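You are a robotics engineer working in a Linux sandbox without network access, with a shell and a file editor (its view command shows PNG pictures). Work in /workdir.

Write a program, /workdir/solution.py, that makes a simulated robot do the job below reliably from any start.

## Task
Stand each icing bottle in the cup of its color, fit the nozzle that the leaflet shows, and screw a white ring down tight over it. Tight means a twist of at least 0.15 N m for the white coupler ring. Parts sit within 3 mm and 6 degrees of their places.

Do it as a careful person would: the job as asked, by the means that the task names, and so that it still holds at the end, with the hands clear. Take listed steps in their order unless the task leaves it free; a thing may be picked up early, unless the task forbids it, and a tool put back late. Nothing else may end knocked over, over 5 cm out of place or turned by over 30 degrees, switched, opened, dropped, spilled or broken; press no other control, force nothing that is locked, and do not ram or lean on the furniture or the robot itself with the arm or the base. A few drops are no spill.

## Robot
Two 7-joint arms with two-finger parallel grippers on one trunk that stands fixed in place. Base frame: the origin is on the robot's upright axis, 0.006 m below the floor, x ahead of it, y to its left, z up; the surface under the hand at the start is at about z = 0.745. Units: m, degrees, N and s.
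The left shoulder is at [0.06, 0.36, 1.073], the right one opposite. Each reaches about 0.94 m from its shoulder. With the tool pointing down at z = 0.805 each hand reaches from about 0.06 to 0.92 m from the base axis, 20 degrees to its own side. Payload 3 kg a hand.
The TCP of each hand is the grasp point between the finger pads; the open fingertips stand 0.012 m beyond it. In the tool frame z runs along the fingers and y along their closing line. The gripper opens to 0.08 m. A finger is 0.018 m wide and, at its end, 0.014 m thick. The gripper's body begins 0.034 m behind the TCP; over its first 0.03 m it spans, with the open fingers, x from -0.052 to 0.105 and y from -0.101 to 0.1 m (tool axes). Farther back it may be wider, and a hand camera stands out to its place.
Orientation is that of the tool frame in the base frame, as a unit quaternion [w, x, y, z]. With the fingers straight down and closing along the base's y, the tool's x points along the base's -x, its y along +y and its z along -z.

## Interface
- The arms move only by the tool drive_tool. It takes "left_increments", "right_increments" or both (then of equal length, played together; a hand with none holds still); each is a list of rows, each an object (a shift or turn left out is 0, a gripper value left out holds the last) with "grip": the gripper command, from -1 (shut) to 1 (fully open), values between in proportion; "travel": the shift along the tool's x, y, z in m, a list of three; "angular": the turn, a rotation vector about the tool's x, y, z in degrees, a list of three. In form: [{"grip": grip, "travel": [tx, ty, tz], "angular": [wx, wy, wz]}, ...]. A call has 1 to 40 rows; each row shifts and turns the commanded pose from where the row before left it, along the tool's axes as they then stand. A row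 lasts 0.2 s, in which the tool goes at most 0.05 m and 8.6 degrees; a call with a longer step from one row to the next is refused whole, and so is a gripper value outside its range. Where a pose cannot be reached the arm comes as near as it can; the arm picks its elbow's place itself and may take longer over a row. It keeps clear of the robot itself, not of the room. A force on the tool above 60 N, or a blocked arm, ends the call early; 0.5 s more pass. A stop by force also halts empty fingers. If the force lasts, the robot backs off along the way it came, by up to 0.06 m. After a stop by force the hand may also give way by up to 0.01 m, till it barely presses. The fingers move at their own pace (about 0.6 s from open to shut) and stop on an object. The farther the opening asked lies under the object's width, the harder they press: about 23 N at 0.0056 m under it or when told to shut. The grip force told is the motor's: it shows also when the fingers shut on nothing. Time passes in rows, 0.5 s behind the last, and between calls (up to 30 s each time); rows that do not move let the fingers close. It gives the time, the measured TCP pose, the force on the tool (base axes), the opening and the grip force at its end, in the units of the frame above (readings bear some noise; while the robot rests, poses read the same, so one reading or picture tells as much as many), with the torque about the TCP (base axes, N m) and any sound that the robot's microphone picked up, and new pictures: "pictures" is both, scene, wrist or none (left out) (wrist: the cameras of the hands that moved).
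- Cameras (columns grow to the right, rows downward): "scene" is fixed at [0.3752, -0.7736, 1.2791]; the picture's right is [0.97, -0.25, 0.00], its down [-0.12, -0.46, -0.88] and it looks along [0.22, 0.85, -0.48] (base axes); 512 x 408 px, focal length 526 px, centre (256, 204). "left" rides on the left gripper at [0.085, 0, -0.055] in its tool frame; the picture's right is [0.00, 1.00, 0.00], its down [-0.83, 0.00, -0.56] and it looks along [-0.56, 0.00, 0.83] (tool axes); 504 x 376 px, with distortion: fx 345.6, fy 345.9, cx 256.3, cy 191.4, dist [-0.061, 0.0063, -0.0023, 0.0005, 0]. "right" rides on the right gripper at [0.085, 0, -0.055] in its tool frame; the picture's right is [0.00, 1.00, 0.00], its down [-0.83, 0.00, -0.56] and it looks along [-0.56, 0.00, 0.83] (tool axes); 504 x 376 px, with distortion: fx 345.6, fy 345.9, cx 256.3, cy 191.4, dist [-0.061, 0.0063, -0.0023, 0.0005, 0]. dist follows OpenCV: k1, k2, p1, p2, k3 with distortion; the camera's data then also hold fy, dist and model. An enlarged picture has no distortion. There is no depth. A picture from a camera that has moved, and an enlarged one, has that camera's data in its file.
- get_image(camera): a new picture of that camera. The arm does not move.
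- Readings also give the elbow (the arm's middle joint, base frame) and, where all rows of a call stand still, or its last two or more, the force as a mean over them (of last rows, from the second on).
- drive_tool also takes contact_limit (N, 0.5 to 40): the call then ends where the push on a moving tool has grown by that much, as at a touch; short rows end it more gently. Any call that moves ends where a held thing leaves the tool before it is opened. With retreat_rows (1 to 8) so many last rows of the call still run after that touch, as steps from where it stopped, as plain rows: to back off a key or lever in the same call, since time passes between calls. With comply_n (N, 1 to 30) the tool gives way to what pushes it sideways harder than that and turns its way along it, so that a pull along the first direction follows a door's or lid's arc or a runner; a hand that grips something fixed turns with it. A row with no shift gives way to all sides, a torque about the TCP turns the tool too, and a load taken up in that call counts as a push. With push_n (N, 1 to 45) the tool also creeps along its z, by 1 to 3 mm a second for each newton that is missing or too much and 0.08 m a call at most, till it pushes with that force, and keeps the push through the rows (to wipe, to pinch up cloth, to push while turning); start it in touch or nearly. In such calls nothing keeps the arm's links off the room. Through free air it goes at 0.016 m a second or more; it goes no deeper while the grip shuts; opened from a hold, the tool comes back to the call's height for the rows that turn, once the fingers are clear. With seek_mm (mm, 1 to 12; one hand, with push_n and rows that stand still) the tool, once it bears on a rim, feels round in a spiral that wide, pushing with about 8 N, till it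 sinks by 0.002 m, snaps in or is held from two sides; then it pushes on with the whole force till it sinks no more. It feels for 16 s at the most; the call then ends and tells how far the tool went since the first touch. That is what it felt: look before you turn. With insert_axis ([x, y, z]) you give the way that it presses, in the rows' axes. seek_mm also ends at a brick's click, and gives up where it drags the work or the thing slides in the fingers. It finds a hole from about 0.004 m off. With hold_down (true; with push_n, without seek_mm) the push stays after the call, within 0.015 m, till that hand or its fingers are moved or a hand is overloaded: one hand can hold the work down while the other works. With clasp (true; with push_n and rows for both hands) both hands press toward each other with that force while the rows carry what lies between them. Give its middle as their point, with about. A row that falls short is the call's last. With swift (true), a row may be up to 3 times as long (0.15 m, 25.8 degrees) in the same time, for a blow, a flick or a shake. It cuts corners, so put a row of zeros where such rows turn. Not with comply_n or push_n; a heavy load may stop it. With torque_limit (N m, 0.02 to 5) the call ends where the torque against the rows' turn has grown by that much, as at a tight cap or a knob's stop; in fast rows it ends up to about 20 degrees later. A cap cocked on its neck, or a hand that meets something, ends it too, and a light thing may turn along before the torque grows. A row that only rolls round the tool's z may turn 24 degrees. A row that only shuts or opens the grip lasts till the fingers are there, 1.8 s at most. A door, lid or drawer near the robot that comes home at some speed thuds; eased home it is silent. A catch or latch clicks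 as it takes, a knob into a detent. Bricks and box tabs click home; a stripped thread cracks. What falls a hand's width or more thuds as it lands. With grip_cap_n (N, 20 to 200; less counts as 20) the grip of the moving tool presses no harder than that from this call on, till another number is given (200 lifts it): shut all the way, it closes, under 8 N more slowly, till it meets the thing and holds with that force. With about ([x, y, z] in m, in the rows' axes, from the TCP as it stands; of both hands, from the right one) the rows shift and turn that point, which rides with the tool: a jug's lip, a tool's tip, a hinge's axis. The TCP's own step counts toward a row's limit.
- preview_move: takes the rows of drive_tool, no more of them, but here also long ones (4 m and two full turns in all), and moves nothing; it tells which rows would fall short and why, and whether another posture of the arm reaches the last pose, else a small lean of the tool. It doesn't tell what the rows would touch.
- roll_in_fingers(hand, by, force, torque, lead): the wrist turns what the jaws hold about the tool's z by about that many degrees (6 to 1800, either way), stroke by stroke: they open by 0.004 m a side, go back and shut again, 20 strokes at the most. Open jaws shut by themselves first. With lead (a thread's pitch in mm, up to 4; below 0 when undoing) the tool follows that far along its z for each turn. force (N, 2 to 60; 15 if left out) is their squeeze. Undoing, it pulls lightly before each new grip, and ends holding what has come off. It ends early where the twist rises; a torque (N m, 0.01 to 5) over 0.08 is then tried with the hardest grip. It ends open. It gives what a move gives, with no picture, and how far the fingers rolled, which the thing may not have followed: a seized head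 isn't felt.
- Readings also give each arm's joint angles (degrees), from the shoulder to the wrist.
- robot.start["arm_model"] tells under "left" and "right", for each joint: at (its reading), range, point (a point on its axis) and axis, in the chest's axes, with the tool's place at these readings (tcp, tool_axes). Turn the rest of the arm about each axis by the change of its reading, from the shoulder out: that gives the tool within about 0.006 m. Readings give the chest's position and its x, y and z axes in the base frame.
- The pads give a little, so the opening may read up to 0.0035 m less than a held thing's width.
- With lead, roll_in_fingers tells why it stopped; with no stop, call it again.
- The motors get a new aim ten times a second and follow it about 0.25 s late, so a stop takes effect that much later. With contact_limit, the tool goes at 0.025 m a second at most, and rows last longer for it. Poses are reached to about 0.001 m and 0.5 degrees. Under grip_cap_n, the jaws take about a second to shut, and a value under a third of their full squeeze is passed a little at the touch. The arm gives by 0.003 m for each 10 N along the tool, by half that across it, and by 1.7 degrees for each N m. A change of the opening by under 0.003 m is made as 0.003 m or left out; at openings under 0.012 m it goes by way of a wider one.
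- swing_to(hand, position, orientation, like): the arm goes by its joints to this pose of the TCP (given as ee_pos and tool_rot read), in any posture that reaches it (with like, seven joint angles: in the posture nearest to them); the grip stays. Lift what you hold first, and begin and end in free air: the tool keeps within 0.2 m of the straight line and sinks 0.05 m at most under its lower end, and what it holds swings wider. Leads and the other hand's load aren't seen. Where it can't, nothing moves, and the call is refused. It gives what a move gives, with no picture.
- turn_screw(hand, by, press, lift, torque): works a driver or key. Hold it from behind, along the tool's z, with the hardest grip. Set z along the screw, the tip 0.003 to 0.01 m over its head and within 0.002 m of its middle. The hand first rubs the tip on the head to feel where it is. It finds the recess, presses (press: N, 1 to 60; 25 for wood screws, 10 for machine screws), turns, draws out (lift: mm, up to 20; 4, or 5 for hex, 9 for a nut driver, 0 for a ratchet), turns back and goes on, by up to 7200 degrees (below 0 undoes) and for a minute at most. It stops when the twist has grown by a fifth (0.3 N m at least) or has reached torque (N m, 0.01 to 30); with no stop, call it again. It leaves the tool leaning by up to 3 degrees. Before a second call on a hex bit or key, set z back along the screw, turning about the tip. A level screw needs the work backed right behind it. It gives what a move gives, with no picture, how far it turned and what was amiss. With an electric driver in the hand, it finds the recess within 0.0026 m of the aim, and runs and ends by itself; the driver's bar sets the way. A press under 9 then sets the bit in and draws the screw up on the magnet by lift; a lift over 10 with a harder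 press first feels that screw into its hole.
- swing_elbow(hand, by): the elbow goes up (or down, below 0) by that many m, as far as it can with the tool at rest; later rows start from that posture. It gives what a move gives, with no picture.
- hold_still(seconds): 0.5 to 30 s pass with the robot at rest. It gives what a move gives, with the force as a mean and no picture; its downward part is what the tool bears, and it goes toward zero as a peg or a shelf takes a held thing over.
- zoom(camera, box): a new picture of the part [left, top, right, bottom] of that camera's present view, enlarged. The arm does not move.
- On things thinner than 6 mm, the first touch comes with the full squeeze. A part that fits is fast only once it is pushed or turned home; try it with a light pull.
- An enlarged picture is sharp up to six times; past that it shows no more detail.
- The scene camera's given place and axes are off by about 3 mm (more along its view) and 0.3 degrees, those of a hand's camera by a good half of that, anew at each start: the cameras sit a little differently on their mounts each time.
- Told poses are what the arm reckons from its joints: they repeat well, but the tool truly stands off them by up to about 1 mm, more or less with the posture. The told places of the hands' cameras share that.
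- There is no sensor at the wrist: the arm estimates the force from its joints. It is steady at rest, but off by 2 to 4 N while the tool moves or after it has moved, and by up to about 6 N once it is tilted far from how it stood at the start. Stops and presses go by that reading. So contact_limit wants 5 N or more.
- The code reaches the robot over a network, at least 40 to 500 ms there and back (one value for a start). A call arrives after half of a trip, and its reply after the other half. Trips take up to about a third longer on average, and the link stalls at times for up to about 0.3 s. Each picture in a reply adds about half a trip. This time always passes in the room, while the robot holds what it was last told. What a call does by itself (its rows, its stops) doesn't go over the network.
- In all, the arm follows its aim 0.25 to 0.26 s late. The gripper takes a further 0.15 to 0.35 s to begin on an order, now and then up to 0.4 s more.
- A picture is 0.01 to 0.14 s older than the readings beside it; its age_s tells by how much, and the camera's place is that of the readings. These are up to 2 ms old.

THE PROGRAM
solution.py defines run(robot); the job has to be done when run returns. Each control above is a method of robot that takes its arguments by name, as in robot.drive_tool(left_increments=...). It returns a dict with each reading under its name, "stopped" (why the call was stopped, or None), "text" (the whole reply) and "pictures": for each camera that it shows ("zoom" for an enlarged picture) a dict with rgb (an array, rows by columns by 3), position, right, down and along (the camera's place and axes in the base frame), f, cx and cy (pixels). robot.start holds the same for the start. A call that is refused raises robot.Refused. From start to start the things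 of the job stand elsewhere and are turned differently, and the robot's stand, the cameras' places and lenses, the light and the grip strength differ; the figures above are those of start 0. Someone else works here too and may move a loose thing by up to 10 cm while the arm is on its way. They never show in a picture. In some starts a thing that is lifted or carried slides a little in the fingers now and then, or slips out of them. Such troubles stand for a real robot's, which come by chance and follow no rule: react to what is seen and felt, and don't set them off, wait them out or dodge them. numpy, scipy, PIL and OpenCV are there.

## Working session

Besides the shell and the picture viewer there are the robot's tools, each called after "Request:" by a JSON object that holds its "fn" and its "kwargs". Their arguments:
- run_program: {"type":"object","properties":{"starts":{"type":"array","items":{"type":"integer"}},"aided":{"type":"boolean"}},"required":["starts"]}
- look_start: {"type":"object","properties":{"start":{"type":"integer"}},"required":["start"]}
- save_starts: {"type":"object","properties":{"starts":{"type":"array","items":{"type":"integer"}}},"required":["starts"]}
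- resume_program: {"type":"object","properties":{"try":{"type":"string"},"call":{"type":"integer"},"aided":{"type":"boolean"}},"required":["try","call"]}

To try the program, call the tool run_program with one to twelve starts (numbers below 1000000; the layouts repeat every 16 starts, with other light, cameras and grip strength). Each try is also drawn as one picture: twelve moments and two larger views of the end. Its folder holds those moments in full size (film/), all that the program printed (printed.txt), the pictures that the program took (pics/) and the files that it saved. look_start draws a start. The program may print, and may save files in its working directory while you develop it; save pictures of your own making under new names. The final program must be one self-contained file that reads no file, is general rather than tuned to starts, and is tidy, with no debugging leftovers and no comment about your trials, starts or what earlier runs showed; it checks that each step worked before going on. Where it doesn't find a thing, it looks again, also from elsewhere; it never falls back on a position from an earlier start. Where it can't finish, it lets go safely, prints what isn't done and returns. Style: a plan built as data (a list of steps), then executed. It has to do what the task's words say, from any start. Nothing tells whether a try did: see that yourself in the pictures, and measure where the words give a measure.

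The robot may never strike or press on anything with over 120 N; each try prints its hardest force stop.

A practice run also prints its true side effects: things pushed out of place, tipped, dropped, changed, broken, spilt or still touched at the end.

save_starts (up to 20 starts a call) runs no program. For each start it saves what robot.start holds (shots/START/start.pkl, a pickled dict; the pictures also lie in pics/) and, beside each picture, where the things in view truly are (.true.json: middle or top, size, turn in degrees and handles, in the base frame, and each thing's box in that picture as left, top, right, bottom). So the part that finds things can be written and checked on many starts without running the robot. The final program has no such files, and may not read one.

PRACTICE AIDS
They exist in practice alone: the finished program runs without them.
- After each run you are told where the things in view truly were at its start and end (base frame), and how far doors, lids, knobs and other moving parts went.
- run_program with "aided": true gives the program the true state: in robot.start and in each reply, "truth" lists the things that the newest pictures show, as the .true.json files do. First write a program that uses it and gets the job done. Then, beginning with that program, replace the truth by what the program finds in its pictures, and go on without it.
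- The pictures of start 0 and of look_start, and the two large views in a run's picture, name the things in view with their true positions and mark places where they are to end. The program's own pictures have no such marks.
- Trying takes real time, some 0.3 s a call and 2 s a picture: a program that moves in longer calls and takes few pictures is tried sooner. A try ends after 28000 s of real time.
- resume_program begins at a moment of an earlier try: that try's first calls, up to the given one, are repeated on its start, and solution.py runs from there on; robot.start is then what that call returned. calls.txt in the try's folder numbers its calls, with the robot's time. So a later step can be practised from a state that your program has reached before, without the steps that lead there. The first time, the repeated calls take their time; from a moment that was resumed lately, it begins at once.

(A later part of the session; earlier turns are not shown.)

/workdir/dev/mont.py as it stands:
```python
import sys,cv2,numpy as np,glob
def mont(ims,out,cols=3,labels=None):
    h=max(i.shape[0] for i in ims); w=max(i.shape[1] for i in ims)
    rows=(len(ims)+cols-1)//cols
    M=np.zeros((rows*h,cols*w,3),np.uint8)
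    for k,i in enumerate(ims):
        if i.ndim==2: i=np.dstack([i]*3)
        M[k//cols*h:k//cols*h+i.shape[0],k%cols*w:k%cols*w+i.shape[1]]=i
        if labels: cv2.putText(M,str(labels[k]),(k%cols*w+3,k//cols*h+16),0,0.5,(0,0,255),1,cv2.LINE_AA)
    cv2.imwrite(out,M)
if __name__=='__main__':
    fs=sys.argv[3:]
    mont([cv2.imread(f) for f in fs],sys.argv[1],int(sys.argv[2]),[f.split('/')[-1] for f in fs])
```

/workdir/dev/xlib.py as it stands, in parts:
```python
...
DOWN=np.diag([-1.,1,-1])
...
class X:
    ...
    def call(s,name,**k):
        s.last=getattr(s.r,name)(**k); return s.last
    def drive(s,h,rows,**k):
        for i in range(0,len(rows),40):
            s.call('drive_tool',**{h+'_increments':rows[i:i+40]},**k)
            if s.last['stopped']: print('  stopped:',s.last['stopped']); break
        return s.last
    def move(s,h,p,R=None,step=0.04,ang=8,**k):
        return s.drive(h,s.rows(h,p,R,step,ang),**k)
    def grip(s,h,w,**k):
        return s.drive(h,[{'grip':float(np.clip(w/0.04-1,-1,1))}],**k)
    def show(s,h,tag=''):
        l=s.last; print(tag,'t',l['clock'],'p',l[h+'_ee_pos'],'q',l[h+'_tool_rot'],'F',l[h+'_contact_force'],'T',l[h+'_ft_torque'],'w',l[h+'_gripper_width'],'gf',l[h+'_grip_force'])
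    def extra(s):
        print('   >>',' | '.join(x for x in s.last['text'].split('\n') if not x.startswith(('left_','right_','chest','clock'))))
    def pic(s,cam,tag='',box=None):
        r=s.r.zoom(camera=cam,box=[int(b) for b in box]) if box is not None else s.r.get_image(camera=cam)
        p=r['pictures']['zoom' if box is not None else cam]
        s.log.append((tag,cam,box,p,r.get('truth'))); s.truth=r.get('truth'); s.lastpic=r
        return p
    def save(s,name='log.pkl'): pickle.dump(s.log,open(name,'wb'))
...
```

View /workdir/dev/v.png

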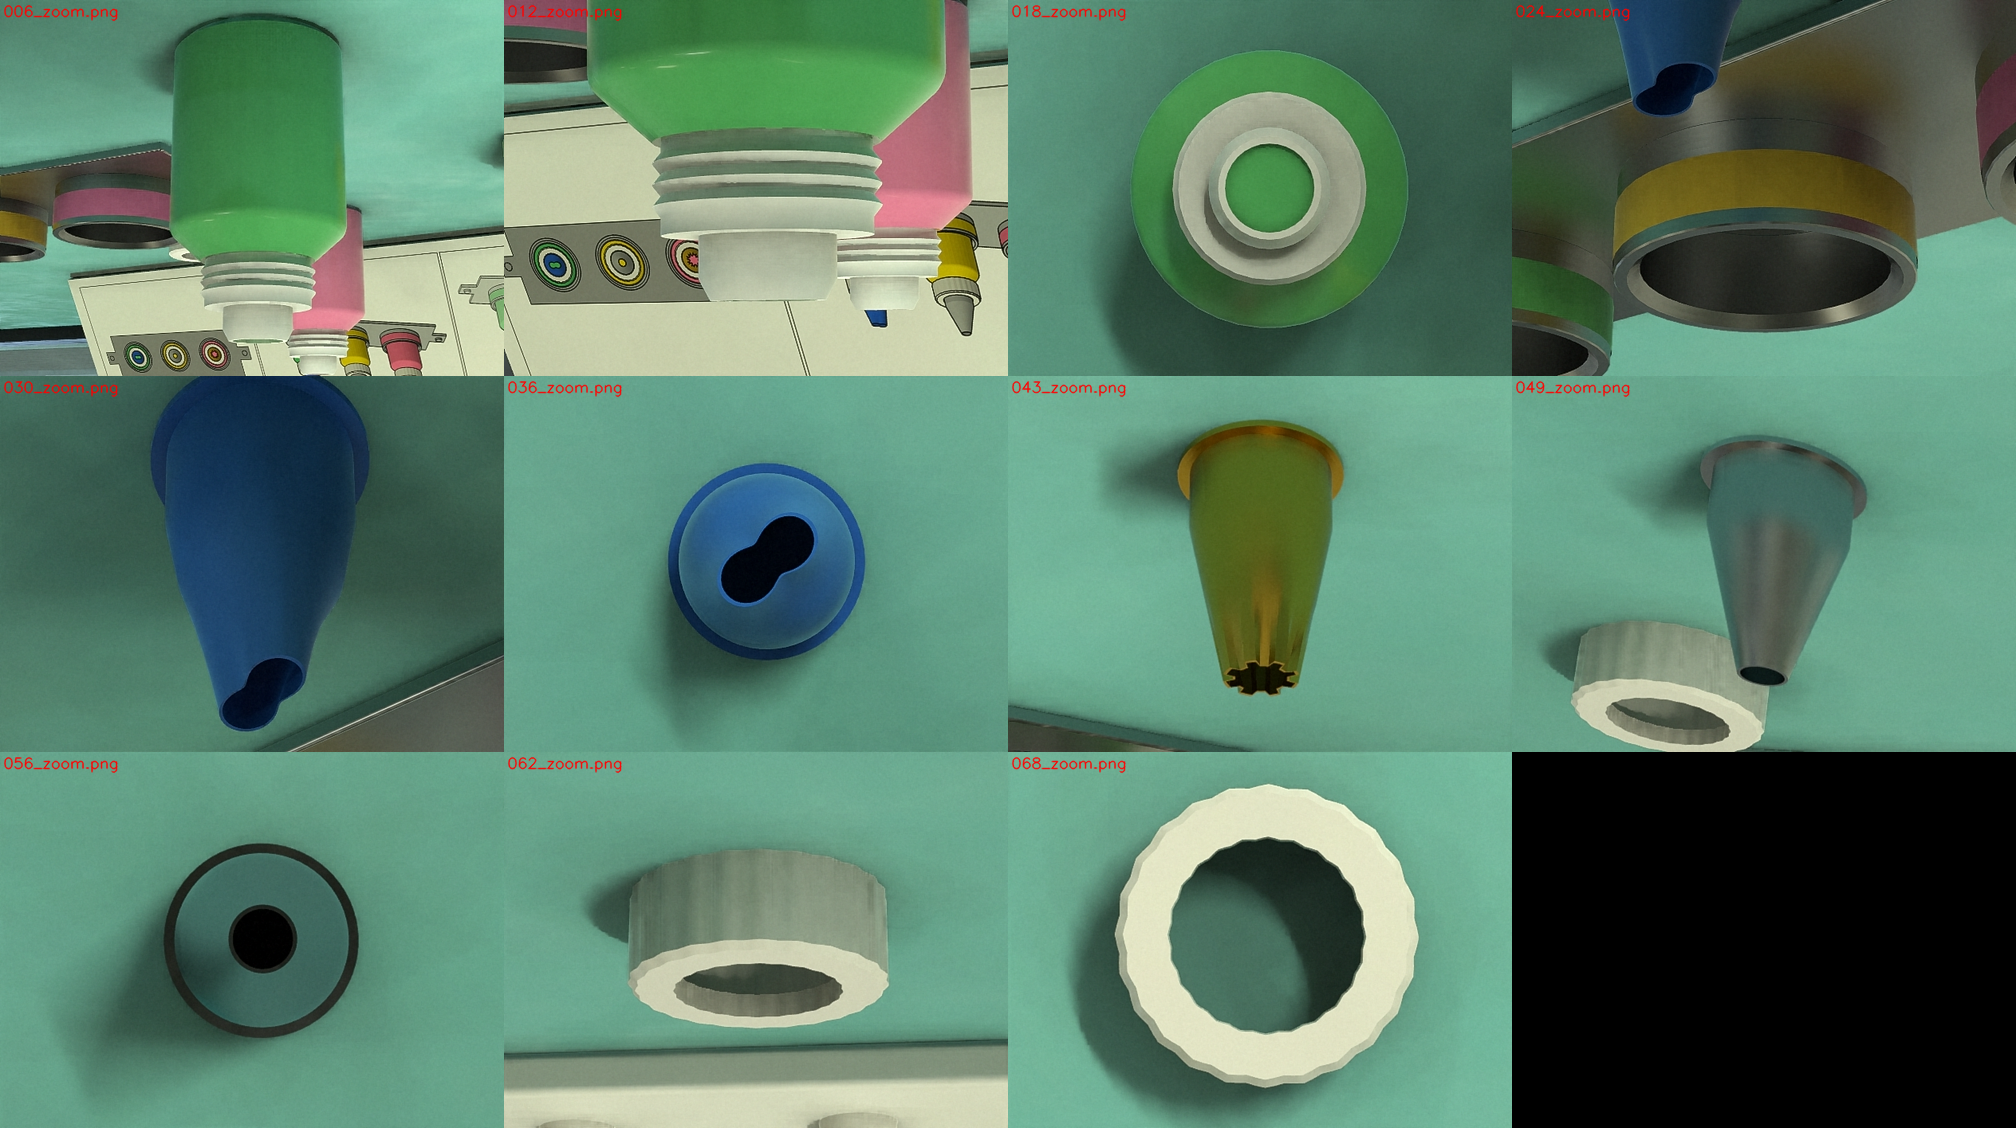

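```bash
cd /workdir && cat > dev/meas.py <<'E'
import sys; sys.path.insert(0,'dev')
from xlib import *
L={t:p for t,c,b,p,tr in pickle.load(open('runs/004_start0/log.pkl','rb'))}
def ray(p,u,v): return p['along']+p['right']*(u-p['cx'])/p['f']+p['down']*(v-p['cy'])/p['f']
def onz(p,u,v,z): d=ray(p,u,v); return p['position']+d*(z-p['position'][2])/d[2]
def side(p,c,uv):
    n=np.r_[np.array(c)-p['position'][:2],0]; n/=np.linalg.norm(n); t=np.cross([0,0,1],n)
    for a,b in uv:
        o=[]
        for u,v in (a,b):
            d=ray(p,u,v); X=p['position']+d*((np.r_[c,0]-p['position'])@n)/(d@n); o.append([(X-np.r_[c,0])@t,X[2]])
        o=np.array(o); print('  r %.2f mid %.2f z %.2f'%(abs(o[0,0]-o[1,0])*500,o[:,0].mean()*1e3,o[:,1].mean()*1e3-745.3))
def top(p,u0,u1,v,z):
    a,b=onz(p,u0,v,z),onz(p,u1,v,z); print('  c',(a+b)/2,'r %.2f'%(np.linalg.norm(a-b)*500)); return ((a+b)/2)[:2]
print('bottle'); top(L['b_top'],122,400,188,0.797); top(L['b_top'],165,358,188,0.817); c=top(L['b_top'],201,322,188,0.824); top(L['b_top'],217,306,188,0.827)
side(L['b_side'],c,[((175,47),(342,47)),((171,218),(347,218)),((204,255),(313,255)),((202,302),(315,302)),((229,341),(288,341))])
side(L['b_neck'],c,[((83,78),(442,78)),((90,92),(436,92)),((157,138),(369,138)),((149,163),(378,163)),((149,185),(378,185)),((149,208),(378,208)),((159,231),(368,231)),((195,234),(333,234)),((195,275),(333,275)),((206,299),(322,299))])
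print('ring'); c=top(L['ring_top'],107,411,184,0.760); top(L['ring_top'],161,358,184,0.7607)
side(L['ring_side'],c,[((127,145),(382,145)),((124,228),(384,228)),((170,237),(339,237))])
print('silver'); c=top(L['silver_top'],164,359,188,0.746); top(L['silver_top'],174,349,188,0.757); top(L['silver_top'],228,297,188,0.785)
side(L['silver_side'],c,[((188,88),(355,122)),((196,140),(339,168)),((226,294),(276,304))])
print('blue'); c=top(L['blue_top'],164,361,185,0.746); top(L['blue_top'],175,351,185,0.757)
print('gold'); side(L['gold_side'],[0.519,-0.066],[((169,92),(336,92)),((181,148),(325,148)),((214,302),(292,302))])
for k in L: print(k,L[k]['position'],L[k]['f'],L[k]['cx'],L[k]['cy'])
L1={t:p for t,c,b,p,tr in pickle.load(open('runs/003_start0/log.pkl','rb'))}
print('cup');
for z in (0.764,0.767):
  c=top(L1['cz'],106,370,216,z); top(L1['cz'],118,358,216,z); top(L1['cz'],128,347,216,z-.003)
  side(L['cup_side'],c,[((102,264),(405,264)),((103,255),(404,255)),((104,205),(402,205)),((106,178),(400,178))])
import cv2
p=L1['caddy']
def und(p,u,v):
    K=np.array([[p['f'],0,p['cx']],[0,p['fy'],p['cy']],[0,0,1]]); x,y=cv2.undistortPoints(np.array([[[u,v]]],float),K,p['dist'])[0,0]; return x*p['f']+p['cx'],y*p['f']+p['cy']
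for u,v,z in [(138,211,.766),(251,199,.766),(366,186,.766),(79,160,.749),(415,123,.749),(422,233,.749),(96,268,.749),(60,218,.749),(446,176,.749)]: print(onz(p,*und(p,u,v),z))
E
python3 dev/meas.py
```

```text
bottle
  c [0.5376 0.2132 0.797 ] r 23.88
  c [0.5376 0.2133 0.817 ] r 15.09
  c [0.5377 0.2133 0.824 ] r 9.14
  c [0.5377 0.2132 0.827 ] r 6.62
  r 23.88 mid 0.42 z -1.36
  r 23.76 mid 0.74 z 48.88
  r 14.54 mid 0.64 z 59.02
  r 14.84 mid 0.69 z 71.55
  r 7.66 mid 0.72 z 81.67
  r 23.89 mid 0.17 z 51.81
  r 23.01 mid 0.22 z 53.70
  r 14.06 mid 0.19 z 59.86
  r 15.16 mid 0.23 z 63.19
  r 15.14 mid 0.21 z 66.12
  r 15.12 mid 0.19 z 69.17
  r 13.78 mid 0.17 z 72.21
  r 9.10 mid 0.23 z 72.60
  r 9.07 mid 0.19 z 78.00
  r 7.62 mid 0.17 z 81.15
ring
  c [ 0.6595 -0.1712  0.76  ] r 20.03
  c [ 0.6595 -0.1712  0.7607] r 12.94
  r 19.91 mid -0.44 z 0.30
  r 19.92 mid -0.50 z 13.97
  r 12.92 mid -0.42 z 15.43
silver
  c [ 0.6186 -0.28    0.746 ] r 14.39
  c [ 0.6186 -0.28    0.757 ] r 12.33
  c [ 0.6186 -0.2799  0.785 ] r 4.26
  r 14.41 mid -0.06 z 1.61
  r 12.23 mid 0.16 z 11.71
  r 4.17 mid 0.08 z 40.75
blue
  c [0.5615 0.0714 0.746 ] r 14.56
  c [0.5616 0.0714 0.757 ] r 12.41
gold
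  r 14.43 mid -0.17 z 0.26
  r 12.31 mid -0.08 z 11.25
  r 6.48 mid -0.10 z 40.31
b_side_full [0.3382 0.2852 0.8443] 345.6 256.3 191.4
b_side [0.3383 0.2853 0.8444] 806.6 253.9 195.7
b_neck_full [0.3594 0.2787 0.8289] 345.6 256.3 191.4
b_neck [0.3594 0.2786 0.829 ] 1442.1 257.5 189.4
b_top_full [0.5384 0.2125 1.0196] 345.6 256.3 191.4
b_top [0.5384 0.2127 1.0198] 1296.7 255.0 189.4
cup_side_full [0.4515 0.1478 0.8614] 345.6 256.3 191.4
cup_side [0.4515 0.1479 0.8615] 1296.7 258.7 193.0
blue_side_full [0.4263 0.1397 0.925 ] 345.6 256.3 191.4
blue_side [0.4274 0.1399 0.9234] 1575.1 267.4 867.0
blue_top_full [0.5625 0.0702 0.9857] 345.6 256.3 191.4
blue_top [0.5626 0.0703 0.9858] 1622.6 265.1 194.4
gold_side_full [ 0.3092 -0.1859  0.9119] 345.6 256.3 191.4
gold_side [ 0.3092 -0.1859  0.9119] 1603.6 262.9 647.2
silver_side_full [ 0.3395 -0.2344  0.91  ] 345.6 256.3 191.4
silver_side [ 0.3395 -0.2344  0.91  ] 1569.8 906.9 591.9
silver_top_full [ 0.6185 -0.2806  0.9855] 345.6 256.3 191.4
silver_top [ 0.6185 -0.2806  0.9856] 1622.9 255.7 189.7
ring_side_full [ 0.4238 -0.172   0.8386] 345.6 256.3 191.4
ring_side [ 0.4238 -0.172   0.8387] 1622.6 253.3 185.1
ring_top_full [ 0.6595 -0.1726  0.9737] 345.6 256.3 191.4
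ring_top [ 0.6595 -0.1725  0.9738] 1622.6 253.3 185.1
cup
  c [0.656  0.0286 0.764 ] r 30.19
  c [0.656  0.0286 0.764 ] r 27.44
  c [0.6563 0.0285 0.761 ] r 25.35
  r 29.76 mid 0.67 z 21.17
  r 29.66 mid 0.67 z 19.26
  r 29.89 mid 0.60 z 8.44
  r 29.77 mid 0.61 z 2.43
  c [0.6556 0.0287 0.767 ] r 29.82
  c [0.6556 0.0287 0.767 ] r 27.11
  c [0.656  0.0285 0.764 ] r 25.04
  r 29.72 mid 0.81 z 21.30
  r 29.62 mid 0.81 z 19.39
  r 29.85 mid 0.74 z 8.58
  r 29.73 mid 0.75 z 2.58
[ 0.6636 -0.0528  0.766 ]
[0.6548 0.0282 0.766 ]
[0.6456 0.11   0.766 ]
[ 0.6271 -0.1034  0.749 ]
[0.5992 0.1518 0.749 ]
[0.6835 0.1609 0.749 ]
[ 0.7115 -0.094   0.749 ]
[ 0.6719 -0.1208  0.749 ]
[0.6392 0.1778 0.749 ]
```

```bash
cd /workdir && cat > dev/e3.py <<'E'
def run(robot):
    x=X(robot); Z=0.7453
    def go(h,p,R=DOWN,**k):
        x.move(h,p,R,**k)
    def fine(h,p,R=DOWN):
        x.move(h,p,R); x.show(h,'a'); x.move(h,p,R); x.show(h,'b')
    def down(h,d,step=0.004,**k):
        n=int(np.ceil(abs(d)/step)); x.drive(h,[{'travel':[0,0,d/n]}]*n,**k); x.show(h,'down')
    def snap(h,tag): x.pic(h,tag,[126,180,386,376])
    go('right',[0.5,-0.3,1.0])
    h='left'; cup=np.array([0.655,0.0275])
    fine(h,[0.641,0.297,Z+0.12]); down(h,0.066,0.02)
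    x.grip(h,0); x.show(h,'grip'); x.extra()
    down(h,-0.11,0.02); snap(h,'bottle')
    fine(h,[*cup,Z+0.164]); down(h,0.075,0.02); snap(h,'bottle over')
    down(h,0.04,contact_limit=8); x.extra()
    x.grip(h,0.07); x.show(h,'open'); down(h,-0.1,0.03); x.pic(h,'placed'); print([t for t in x.truth if 'yellow' in t['name']])
    go(h,[0.45,0.35,1.0])
    h='right'
    fine(h,[0.619,-0.281,Z+0.08]); down(h,0.065,0.02)
    x.grip(h,0); x.show(h,'grip'); x.extra()
    down(h,-0.11,0.02); snap(h,'noz')
    fine(h,[*cup,Z+0.125]); down(h,0.015,0.02); snap(h,'noz over'); print([t for t in x.truth if 'yellow' in t['name'] or 'silver' in t['name']])
    down(h,0.025,0.002,contact_limit=6); x.extra(); snap(h,'noz on')
    x.grip(h,0.06); down(h,-0.08,0.03); x.pic(h,'placed'); print([t for t in x.truth if 'yellow' in t['name'] or 'silver' in t['name']])
    go(h,[0.66,-0.172,Z+0.17])
    fine(h,[0.6597,-0.172,Z+0.06]); down(h,0.0405,0.02)
    x.grip(h,0); x.show(h,'grip'); x.extra()
    down(h,-0.13,0.02); snap(h,'ring')
    fine(h,[*cup,Z+0.15]); snap(h,'ring over')
    down(h,0.07,0.003,contact_limit=6); x.extra(); snap(h,'ring on'); print([t for t in x.truth if np.hypot(*(np.array(t['centre'][:2])-cup))<0.02])
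    x.pic('scene','s',[240,140,340,250])
    x.save()
E
cat dev/xlib.py dev/e3.py > solution.py
```

```text
(no output)
```

Request:
{"fn": "run_program", "kwargs": {"starts": [0], "aided": true}}

```text
start 0: the program ran to its end; ended at 62 s after 44 calls; force stops 0; side effects: ib ring1 is still touched; picture: runs/005_start0/film.png
truly, at the start (base frame, m): pink icing bottle middle [0.73, 0.175, 0.786], turned -68.0 degrees; gold star nozzle middle [0.519, -0.066, 0.765], turned 117.0 degrees; yellow icing bottle middle [0.641, 0.297, 0.786], turned -24.0 degrees; silver round nozzle middle [0.619, -0.281, 0.765], turned -99.0 degrees; green icing bottle middle [0.538, 0.212, 0.786], turned -22.0 degrees; blue ribbon nozzle middle [0.562, 0.07, 0.765], turned 121.0 degrees; white coupler ring middle [0.749, 0.105, 0.753], turned 13.0 degrees; white coupler ring middle [0.66, -0.172, 0.753], turned -121.0 degrees; white coupler ring middle [0.705, -0.313, 0.753], turned -53.0 degrees; nozzle peg board middle [0.772, -0.211, 0.754], turned -84.0 degrees
truly, at the end (base frame, m): pink icing bottle middle [0.73, 0.175, 0.786], turned -68.0 degrees; gold star nozzle middle [0.519, -0.066, 0.765], turned 117.0 degrees; yellow icing bottle middle [0.656, 0.028, 0.791], turned -23.0 degrees; silver round nozzle middle [0.709, -0.254, 0.755], turned -95.0 degrees; green icing bottle middle [0.538, 0.212, 0.786], turned -22.0 degrees; blue ribbon nozzle middle [0.562, 0.07, 0.765], turned 121.0 degrees; white coupler ring middle [0.749, 0.105, 0.753], turned 13.0 degrees; white coupler ring middle [0.655, 0.028, 0.828], turned -122.0 degrees; white coupler ring middle [0.705, -0.313, 0.753], turned -53.0 degrees; nozzle peg board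 middle [0.773, -0.211, 0.754], turned -84.0 degrees; leaflet middle [0.906, 0.178, 0.88], turned -79.0 degrees
.0] F [0.9, -0.7, 1.3] T [0.04, 0.15, 0.08] w 0.0 gf 13.8
   >> right joints allow a turn about the tool's z of: [110.0, -270.0] | stopped in row 9 (right hand): the force on the tool changed by as much as was asked; the commanded pose now lies on the row's line, as far along as the tool got
down t 42.7 p [0.6545, 0.0279, 0.9237] q [0.001, 0.0, 1.0, 0.0] F [0.8, -1.9, 0.5] T [0.15, 0.15, 0.17] w 0.06 gf 0.0
[{'name': 'yellow icing bottle', 'centre': [0.656, 0.028, 0.79], 'size': [0.048, 0.048, 0.082], 'yaw': -24.0, 'tilt': 0, 'foot_top_z': [0.749, 0.831]}, {'name': 'silver round nozzle', 'centre': [0.709, -0.254, 0.755], 'size': [0.029, 0.029, 0.04], 'yaw': -95.0, 'tilt': 106, 'foot_top_z': [0.731, 0.779]}]
a t 46.3 p [0.6591, -0.1725, 0.8051] q [-0.002, 0.0, 1.0, -0.001] F [-0.9, -1.8, 0.3] T [0.04, -0.03, 0.03] w 0.06 gf 0.1
b t 47.2 p [0.6601, -0.1723, 0.8053] q [-0.002, 0.0, 1.0, -0.001] F [-1.6, -0.6, 0.5] T [-0.06, -0.07, 0.13] w 0.06 gf 0.1
down t 48.5 p [0.6601, -0.1724, 0.7647] q [-0.002, 0.0, 1.0, -0.001] F [0.5, -0.8, 0.0] T [-0.07, 0.01, -0.07] w 0.06 gf 0.1
grip t 50.3 p [0.6598, -0.1726, 0.7646] q [-0.002, 0.0, 1.0, -0.001] F [0.8, -1.1, 0.5] T [-0.03, 0.02, -0.05] w 0.0395 gf 23.0
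   >> right joints allow a turn about the tool's z of: [130.0, -260.0]
down t 52.5 p [0.6594, -0.1719, 0.8946] q [-0.002, 0.0, 1.0, -0.001] F [0.3, 0.1, -0.3] T [0.12, 0.07, 0.0] w 0.0395 gf 22.8
a t 54.5 p [0.6563, 0.0271, 0.8949] q [0.002, 0.001, 1.0, 0.001] F [1.0, -0.7, -0.9] T [-0.12, 0.05, -0.02] w 0.0395 gf 22.6
b t 55.5 p [0.6549, 0.0279, 0.8959] q [0.001, 0.001, 1.0, -0.002] F [0.3, -0.4, -1.2] T [-0.04, 0.01, 0.06] w 0.0395 gf 23.1
  stopped: stopped in row 22 (right hand): the force on the tool changed by as much as was asked; the commanded pose now lies on the row's line, as far along as the tool got
down t 60.9 p [0.6553, 0.0281, 0.8394] q [0.001, 0.001, 1.0, -0.002] F [0.7, -1.3, 0.9] T [0.05, 0.14, -0.11] w 0.0391 gf 22.6
   >> right joints allow a turn about the tool's z of: [110.0, -270.0] | stopped in row 22 (right hand): the force on the tool changed by as much as was asked; the commanded pose now lies on the row's line, as far along as the tool got
[{'name': 'yellow icing bottle', 'centre': [0.656, 0.028, 0.791], 'size': [0.048, 0.048, 0.082], 'yaw': -23.0, 'tilt': 1, 'foot_top_z': [0.749, 0.832]}, {'name': 'white coupler ring', 'centre': [0.655, 0.028, 0.828], 'size': [0.04, 0.04, 0.015], 'yaw': -122.0, 'tilt': 1, 'foot_top_z': [0.82, 0.836]}]
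```

```bash
cd /workdir && R=$(ls -d runs/* | tail -1); cat $R/printed.txt; python3 dev/mont.py dev/v.png 4 $(ls $R/pics/*.png | grep -v 000_); tail -3 $R/calls.txt
```

```text
a t 3.6 p [0.6408, 0.2965, 0.8652] q [-0.002, -0.001, 1.0, 0.0] F [-0.8, -0.1, 1.6] T [-0.06, -0.2, 0.02] w 0.0802 gf 0.0
b t 4.5 p [0.6408, 0.2977, 0.865] q [0.0, 0.0, 1.0, 0.0] F [-0.8, 0.2, 1.4] T [-0.11, -0.27, 0.08] w 0.0802 gf 0.1
down t 6.0 p [0.6419, 0.2981, 0.7998] q [0.0, 0.0, 1.0, 0.0] F [-0.6, 1.2, 0.2] T [-0.14, -0.28, 0.11] w 0.0802 gf 0.0
grip t 7.8 p [0.6414, 0.2972, 0.799] q [0.0, 0.0, 1.0, 0.0] F [-0.6, 0.6, 0.3] T [-0.07, -0.22, 0.12] w 0.0445 gf 21.4
   >> left joints allow a turn about the tool's z of: [250.0, -150.0]
down t 9.8 p [0.6409, 0.2975, 0.9087] q [0.0, 0.0, 1.0, 0.0] F [-0.6, 0.4, -2.6] T [0.06, -0.16, -0.04] w 0.0445 gf 21.6
a t 12.2 p [0.6548, 0.027, 0.9101] q [0.001, 0.0, 1.0, 0.001] F [0.5, 1.4, -0.8] T [-0.27, -0.11, -0.08] w 0.0445 gf 21.3
b t 13.2 p [0.6546, 0.0278, 0.9093] q [0.002, 0.0, 1.0, 0.0] F [0.4, 1.1, -1.6] T [-0.17, -0.16, -0.08] w 0.0445 gf 21.2
down t 14.7 p [0.6555, 0.0277, 0.8341] q [0.002, 0.0, 1.0, 0.0] F [-0.2, 0.2, 0.9] T [-0.01, -0.09, 0.05] w 0.0445 gf 20.9
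  stopped: stopped in row 10 (left hand): the force on the tool changed by as much as was asked; the commanded pose now lies on the row's line, as far along as the tool got
down t 17.8 p [0.6556, 0.0278, 0.8029] q [0.002, 0.0, 1.0, 0.0] F [0.3, 0.8, 1.9] T [-0.11, -0.14, 0.12] w 0.0445 gf 21.1
   >> left joints allow a turn about the tool's z of: [270.0, -110.0] | stopped in row 10 (left hand): the force on the tool changed by as much as was asked; the commanded pose now lies on the row's line, as far along as the tool got
open t 19.2 p [0.6546, 0.0281, 0.8028] q [0.002, 0.0, 1.0, 0.0] F [0.5, 1.1, 1.3] T [-0.13, -0.07, 0.09] w 0.0695 gf 0.0
down t 20.8 p [0.6545, 0.0281, 0.9028] q [0.002, 0.0, 1.0, 0.0] F [0.8, -1.1, -0.5] T [0.17, -0.08, 0.07] w 0.0695 gf 0.0
[{'name': 'yellow icing bottle', 'centre': [0.655, 0.028, 0.79], 'size': [0.048, 0.048, 0.082], 'yaw': -24.0, 'tilt': 0, 'foot_top_z': [0.749, 0.831]}]
a t 25.8 p [0.6186, -0.281, 0.8258] q [0.0, 0.001, 1.0, 0.0] F [0.3, -1.3, 0.7] T [0.05, 0.1, 0.04] w 0.0802 gf 0.0
b t 26.8 p [0.6195, -0.2813, 0.825] q [0.001, 0.0, 1.0, 0.0] F [0.3, -0.6, 0.3] T [-0.1, 0.07, 0.09] w 0.0802 gf 0.1
down t 28.3 p [0.6193, -0.2813, 0.7602] q [0.001, 0.0, 1.0, 0.0] F [0.0, -0.6, 0.2] T [0.05, 0.04, 0.02] w 0.0802 gf 0.0
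grip t 30.1 p [0.6191, -0.2814, 0.7602] q [0.001, 0.0, 1.0, 0.0] F [0.1, -0.6, 0.0] T [0.08, 0.06, -0.03] w 0.0236 gf 23.5
   >> right joints allow a turn about the tool's z of: [150.0, -260.0]
down t 32.2 p [0.6191, -0.2817, 0.8693] q [0.001, 0.0, 1.0, 0.0] F [-0.4, -0.7, 0.2] T [-0.1, 0.01, 0.14] w 0.0236 gf 23.1
  stopped: stopped in row 3 (right hand): the held thing left the tool; the commanded pose is now the measured one
a t 33.8 p [0.6318, -0.172, 0.8693] q [0.0, 0.001, 1.0, -0.001] F [0.5, -0.6, 1.8] T [0.05, 0.16, 0.02] w 0.0 gf 13.6
b t 35.7 p [0.6544, 0.0274, 0.8703] q [0.0, 0.001, 1.0, -0.001] F [-0.4, -1.4, 1.4] T [0.12, 0.06, 0.05] w 0.0 gf 13.5
down t 36.7 p [0.6548, 0.0284, 0.8551] q [0.001, 0.0, 1.0, 0.0] F [0.9, -1.8, 1.3] T [0.11, 0.14, -0.07] w 0.0 gf 13.2
[{'name': 'yellow icing bottle', 'centre': [0.655, 0.028, 0.79], 'size': [0.048, 0.048, 0.082], 'yaw': -24.0, 'tilt': 0, 'foot_top_z': [0.749, 0.831]}, {'name': 'silver round nozzle', 'centre': [0.709, -0.254, 0.755], 'size': [0.029, 0.029, 0.04], 'yaw': -95.0, 'tilt': 106, 'foot_top_z': [0.731, 0.779]}]
  stopped: stopped in row 9 (right hand): the force on the tool changed by as much as was asked; the commanded pose now lies on the row's line, as far along as the tool got
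down t 39.5 p [0.6551, 0.0285, 0.8443] q [0.001, 0.0, 1.0, 0.0] F [0.9, -0.7, 1.3] T [0.04, 0.15, 0.08] w 0.0 gf 13.8
   >> right joints allow a turn about the tool's z of: [110.0, -270.0] | stopped in row 9 (right hand): the force on the tool changed by as much as was asked; the commanded pose now lies on the row's line, as far along as the tool got
down t 42.7 p [0.6545, 0.0279, 0.9237] q [0.001, 0.0, 1.0, 0.0] F [0.8, -1.9, 0.5] T [0.15, 0.15, 0.17] w 0.06 gf 0.0
[{'name': 'yellow icing bottle', 'centre': [0.656, 0.028, 0.79], 'size': [0.048, 0.048, 0.082], 'yaw': -24.0, 'tilt': 0, 'foot_top_z': [0.749, 0.831]}, {'name': 'silver round nozzle', 'centre': [0.709, -0.254, 0.755], 'size': [0.029, 0.029, 0.04], 'yaw': -95.0, 'tilt': 106, 'foot_top_z': [0.731, 0.779]}]
a t 46.3 p [0.6591, -0.1725, 0.8051] q [-0.002, 0.0, 1.0, -0.001] F [-0.9, -1.8, 0.3] T [0.04, -0.03, 0.03] w 0.06 gf 0.1
b t 47.2 p [0.6601, -0.1723, 0.8053] q [-0.002, 0.0, 1.0, -0.001] F [-1.6, -0.6, 0.5] T [-0.06, -0.07, 0.13] w 0.06 gf 0.1
down t 48.5 p [0.6601, -0.1724, 0.7647] q [-0.002, 0.0, 1.0, -0.001] F [0.5, -0.8, 0.0] T [-0.07, 0.01, -0.07] w 0.06 gf 0.1
grip t 50.3 p [0.6598, -0.1726, 0.7646] q [-0.002, 0.0, 1.0, -0.001] F [0.8, -1.1, 0.5] T [-0.03, 0.02, -0.05] w 0.0395 gf 23.0
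   >> right joints allow a turn about the tool's z of: [130.0, -260.0]
down t 52.5 p [0.6594, -0.1719, 0.8946] q [-0.002, 0.0, 1.0, -0.001] F [0.3, 0.1, -0.3] T [0.12, 0.07, 0.0] w 0.0395 gf 22.8
a t 54.5 p [0.6563, 0.0271, 0.8949] q [0.002, 0.001, 1.0, 0.001] F [1.0, -0.7, -0.9] T [-0.12, 0.05, -0.02] w 0.0395 gf 22.6
b t 55.5 p [0.6549, 0.0279, 0.8959] q [0.001, 0.001, 1.0, -0.002] F [0.3, -0.4, -1.2] T [-0.04, 0.01, 0.06] w 0.0395 gf 23.1
  stopped: stopped in row 22 (right hand): the force on the tool changed by as much as was asked; the commanded pose now lies on the row's line, as far along as the tool got
down t 60.9 p [0.6553, 0.0281, 0.8394] q [0.001, 0.001, 1.0, -0.002] F [0.7, -1.3, 0.9] T [0.05, 0.14, -0.11] w 0.0391 gf 22.6
   >> right joints allow a turn about the tool's z of: [110.0, -270.0] | stopped in row 22 (right hand): the force on the tool changed by as much as was asked; the commanded pose now lies on the row's line, as far along as the tool got
[{'name': 'yellow icing bottle', 'centre': [0.656, 0.028, 0.791], 'size': [0.048, 0.048, 0.082], 'yaw': -23.0, 'tilt': 1, 'foot_top_z': [0.749, 0.832]}, {'name': 'white coupler ring', 'centre': [0.655, 0.028, 0.828], 'size': [0.04, 0.04, 0.015], 'yaw': -122.0, 'tilt': 1, 'foot_top_z': [0.82, 0.836]}]
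42 60.9 s drive_tool
43 61.1 s zoom
44 61.5 s zoom
```

View /workdir/dev/v.png

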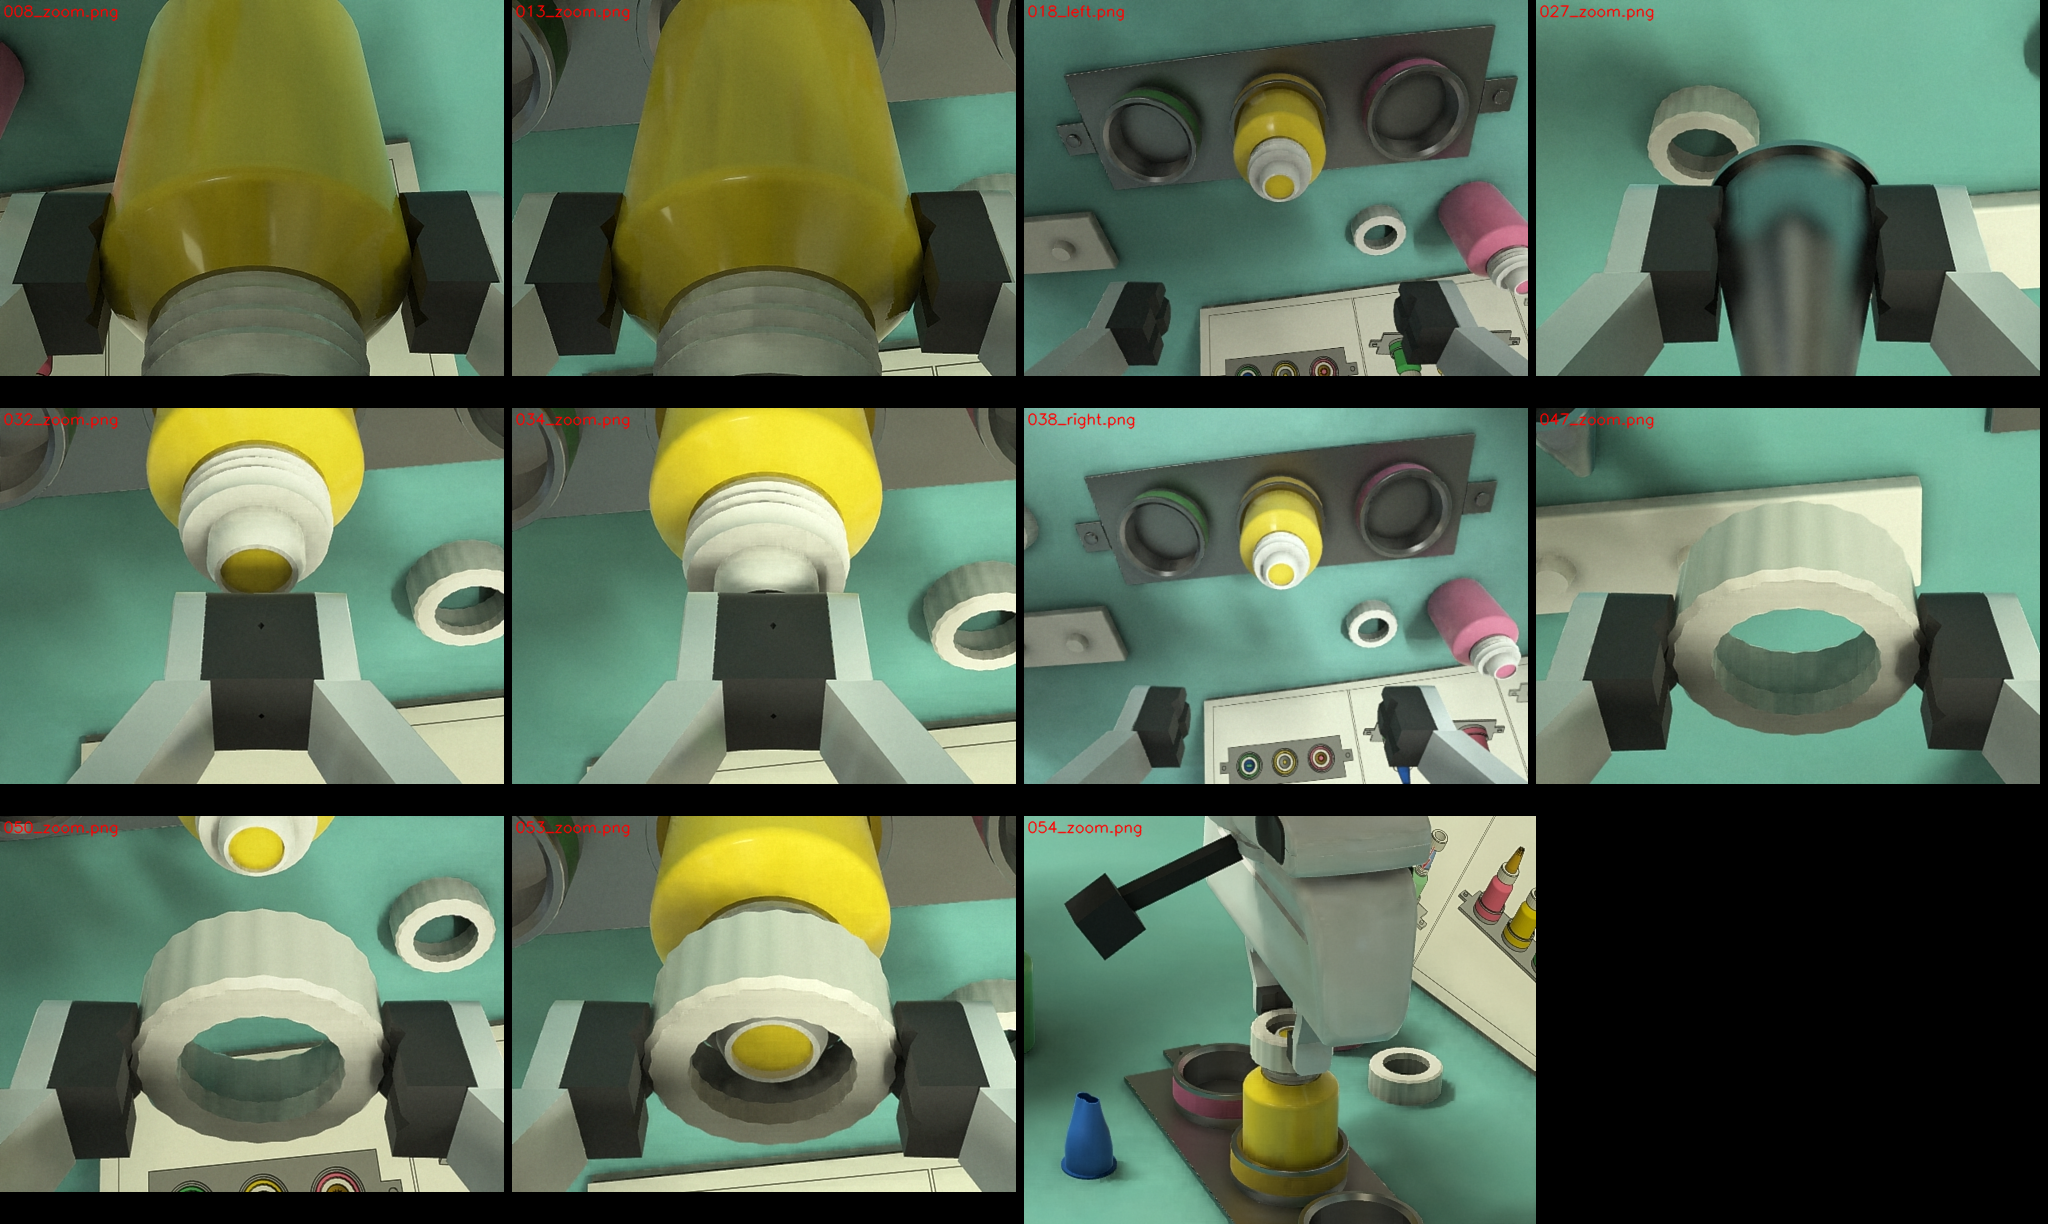

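```bash
cd /workdir && cat > dev/e4.py <<'E'
def run(robot):
    x=X(robot); Z=0.7453; h='right'; cup=np.array([0.655,0.0275])
    def st(tag):
        x.show(h,tag); x.extra()
        x.pic('scene',tag,[260,170,320,240]); print('    ',[(t['name'][:6],t['centre'],t['yaw'],t['tilt'],t['foot_top_z']) for t in x.truth if np.hypot(*(np.array(t['centre'][:2])-cup))<0.02])
    st('0')
    for i in range(3):
        x.call('roll_in_fingers',hand=h,by=90,force=20,torque=0.2,lead=3); st('roll')
    x.call('roll_in_fingers',hand=h,by=720,force=20,torque=0.2,lead=3); st('roll')
E
cat dev/xlib.py dev/e4.py > solution.py
```

```text
(no output)
```

Request:
{"fn": "resume_program", "kwargs": {"try": "005_start0", "call": 42, "aided": true}}

```text
start 0: the program ran to its end; ended at 160 s after 9 calls; force stops 0; side effects: none; picture: runs/006_start0/film.png
truly, at the start (base frame, m): pink icing bottle middle [0.73, 0.175, 0.786], turned -68.0 degrees; gold star nozzle middle [0.519, -0.066, 0.765], turned 117.0 degrees; yellow icing bottle middle [0.641, 0.297, 0.786], turned -24.0 degrees; silver round nozzle middle [0.619, -0.281, 0.765], turned -99.0 degrees; green icing bottle middle [0.538, 0.212, 0.786], turned -22.0 degrees; blue ribbon nozzle middle [0.562, 0.07, 0.765], turned 121.0 degrees; white coupler ring middle [0.749, 0.105, 0.753], turned 13.0 degrees; white coupler ring middle [0.66, -0.172, 0.753], turned -121.0 degrees; white coupler ring middle [0.705, -0.313, 0.753], turned -53.0 degrees; nozzle peg board middle [0.772, -0.211, 0.754], turned -84.0 degrees
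truly, at the end (base frame, m): pink icing bottle middle [0.73, 0.175, 0.786], turned -68.0 degrees; gold star nozzle middle [0.519, -0.066, 0.765], turned 117.0 degrees; yellow icing bottle middle [0.656, 0.027, 0.79], turned 152.0 degrees; silver round nozzle middle [0.709, -0.254, 0.755], turned -95.0 degrees; green icing bottle middle [0.538, 0.212, 0.786], turned -22.0 degrees; blue ribbon nozzle middle [0.562, 0.07, 0.765], turned 121.0 degrees; white coupler ring middle [0.749, 0.105, 0.753], turned 13.0 degrees; white coupler ring middle [0.656, 0.027, 0.824], turned -33.0 degrees; white coupler ring middle [0.705, -0.313, 0.753], turned -53.0 degrees; nozzle peg board middle [0.773, -0.211, 0.754], turned -84.0 degrees; leaflet middle [0.906, 0.178, 0.88], turned -79.0 degrees
0 t 60.9 p [0.6555, 0.0281, 0.8395] q [0.001, 0.001, 1.0, -0.003] F [0.7, -1.3, 0.9] T [0.05, 0.14, -0.11] w 0.0391 gf 22.7
   >> right joints allow a turn about the tool's z of: [110.0, -270.0] | stopped in row 22 (right hand): the force on the tool changed by as much as was asked; the commanded pose now lies on the row's line, as far along as the tool got
     [('yellow', [0.656, 0.028, 0.791], -23.0, 1, [0.749, 0.832]), ('white ', [0.655, 0.028, 0.828], -122.0, 1, [0.82, 0.836])]
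roll t 68.7 p [0.6558, 0.0286, 0.839] q [-0.001, 0.707, 0.707, 0.0] F [0.3, -0.7, 0.4] T [-0.03, 0.17, -0.15] w 0.0604 gf 0.0
   >> fingers rolled: 90.0 | strokes: 2
     [('yellow', [0.656, 0.028, 0.79], -54.0, 0, [0.749, 0.831]), ('white ', [0.656, 0.028, 0.827], 147.0, 0, [0.82, 0.835])]
roll t 90.8 p [0.6566, 0.0287, 0.839] q [-0.002, 0.5, 0.866, -0.001] F [-0.3, -1.6, -0.6] T [0.09, 0.16, 0.16] w 0.0604 gf 0.0
   >> fingers rolled: 90.0 | strokes: 2
     [('yellow', [0.656, 0.028, 0.79], -111.0, 0, [0.749, 0.831]), ('white ', [0.656, 0.028, 0.827], 57.0, 0, [0.819, 0.834])]
roll t 105.7 p [0.6559, 0.0285, 0.8388] q [-0.001, 0.708, 0.706, 0.003] F [0.3, -0.6, -0.6] T [-0.06, -0.01, 0.19] w 0.0604 gf 0.1
   >> fingers rolled: 90.0 | strokes: 2
     [('yellow', [0.656, 0.028, 0.79], -179.0, 0, [0.749, 0.831]), ('white ', [0.656, 0.028, 0.827], -33.0, 0, [0.819, 0.834])]
roll t 159.1 p [0.6563, 0.0274, 0.8372] q [-0.002, 0.711, 0.703, 0.006] F [0.9, -1.5, -0.2] T [0.06, 0.18, 0.1] w 0.0604 gf 0.0
   >> fingers rolled: 720.0 | strokes: 5
     [('yellow', [0.656, 0.027, 0.79], 152.0, 0, [0.749, 0.831]), ('white ', [0.656, 0.027, 0.824], -33.0, 0, [0.816, 0.832])]
```

```bash
cd /workdir && R=$(ls -d runs/* | tail -1); cat $R/printed.txt; python3 dev/mont.py dev/v.png 5 $(ls $R/pics/*.png | grep -v 000_); tail -3 $R/calls.txt
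```

```text
0 t 60.9 p [0.6555, 0.0281, 0.8395] q [0.001, 0.001, 1.0, -0.003] F [0.7, -1.3, 0.9] T [0.05, 0.14, -0.11] w 0.0391 gf 22.7
   >> right joints allow a turn about the tool's z of: [110.0, -270.0] | stopped in row 22 (right hand): the force on the tool changed by as much as was asked; the commanded pose now lies on the row's line, as far along as the tool got
     [('yellow', [0.656, 0.028, 0.791], -23.0, 1, [0.749, 0.832]), ('white ', [0.655, 0.028, 0.828], -122.0, 1, [0.82, 0.836])]
roll t 68.7 p [0.6558, 0.0286, 0.839] q [-0.001, 0.707, 0.707, 0.0] F [0.3, -0.7, 0.4] T [-0.03, 0.17, -0.15] w 0.0604 gf 0.0
   >> fingers rolled: 90.0 | strokes: 2
     [('yellow', [0.656, 0.028, 0.79], -54.0, 0, [0.749, 0.831]), ('white ', [0.656, 0.028, 0.827], 147.0, 0, [0.82, 0.835])]
roll t 90.8 p [0.6566, 0.0287, 0.839] q [-0.002, 0.5, 0.866, -0.001] F [-0.3, -1.6, -0.6] T [0.09, 0.16, 0.16] w 0.0604 gf 0.0
   >> fingers rolled: 90.0 | strokes: 2
     [('yellow', [0.656, 0.028, 0.79], -111.0, 0, [0.749, 0.831]), ('white ', [0.656, 0.028, 0.827], 57.0, 0, [0.819, 0.834])]
roll t 105.7 p [0.6559, 0.0285, 0.8388] q [-0.001, 0.708, 0.706, 0.003] F [0.3, -0.6, -0.6] T [-0.06, -0.01, 0.19] w 0.0604 gf 0.1
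   >> fingers rolled: 90.0 | strokes: 2
     [('yellow', [0.656, 0.028, 0.79], -179.0, 0, [0.749, 0.831]), ('white ', [0.656, 0.028, 0.827], -33.0, 0, [0.819, 0.834])]
roll t 159.1 p [0.6563, 0.0274, 0.8372] q [-0.002, 0.711, 0.703, 0.006] F [0.9, -1.5, -0.2] T [0.06, 0.18, 0.1] w 0.0604 gf 0.0
   >> fingers rolled: 720.0 | strokes: 5
     [('yellow', [0.656, 0.027, 0.79], 152.0, 0, [0.749, 0.831]), ('white ', [0.656, 0.027, 0.824], -33.0, 0, [0.816, 0.832])]
49 105.9 s zoom
50 159.1 s roll_in_fingers
51 159.3 s zoom
```

```bash
cd /workdir && sed -e 's/def snap(h,tag): .*/def snap(h,tag): x.pic(h,tag,[126,180,386,376]) if "on" in tag or "noz over" in tag else None/' dev/e3.py > dev/e3b.py; cat dev/xlib.py dev/e3b.py > solution.py
```

```text
(no output)
```

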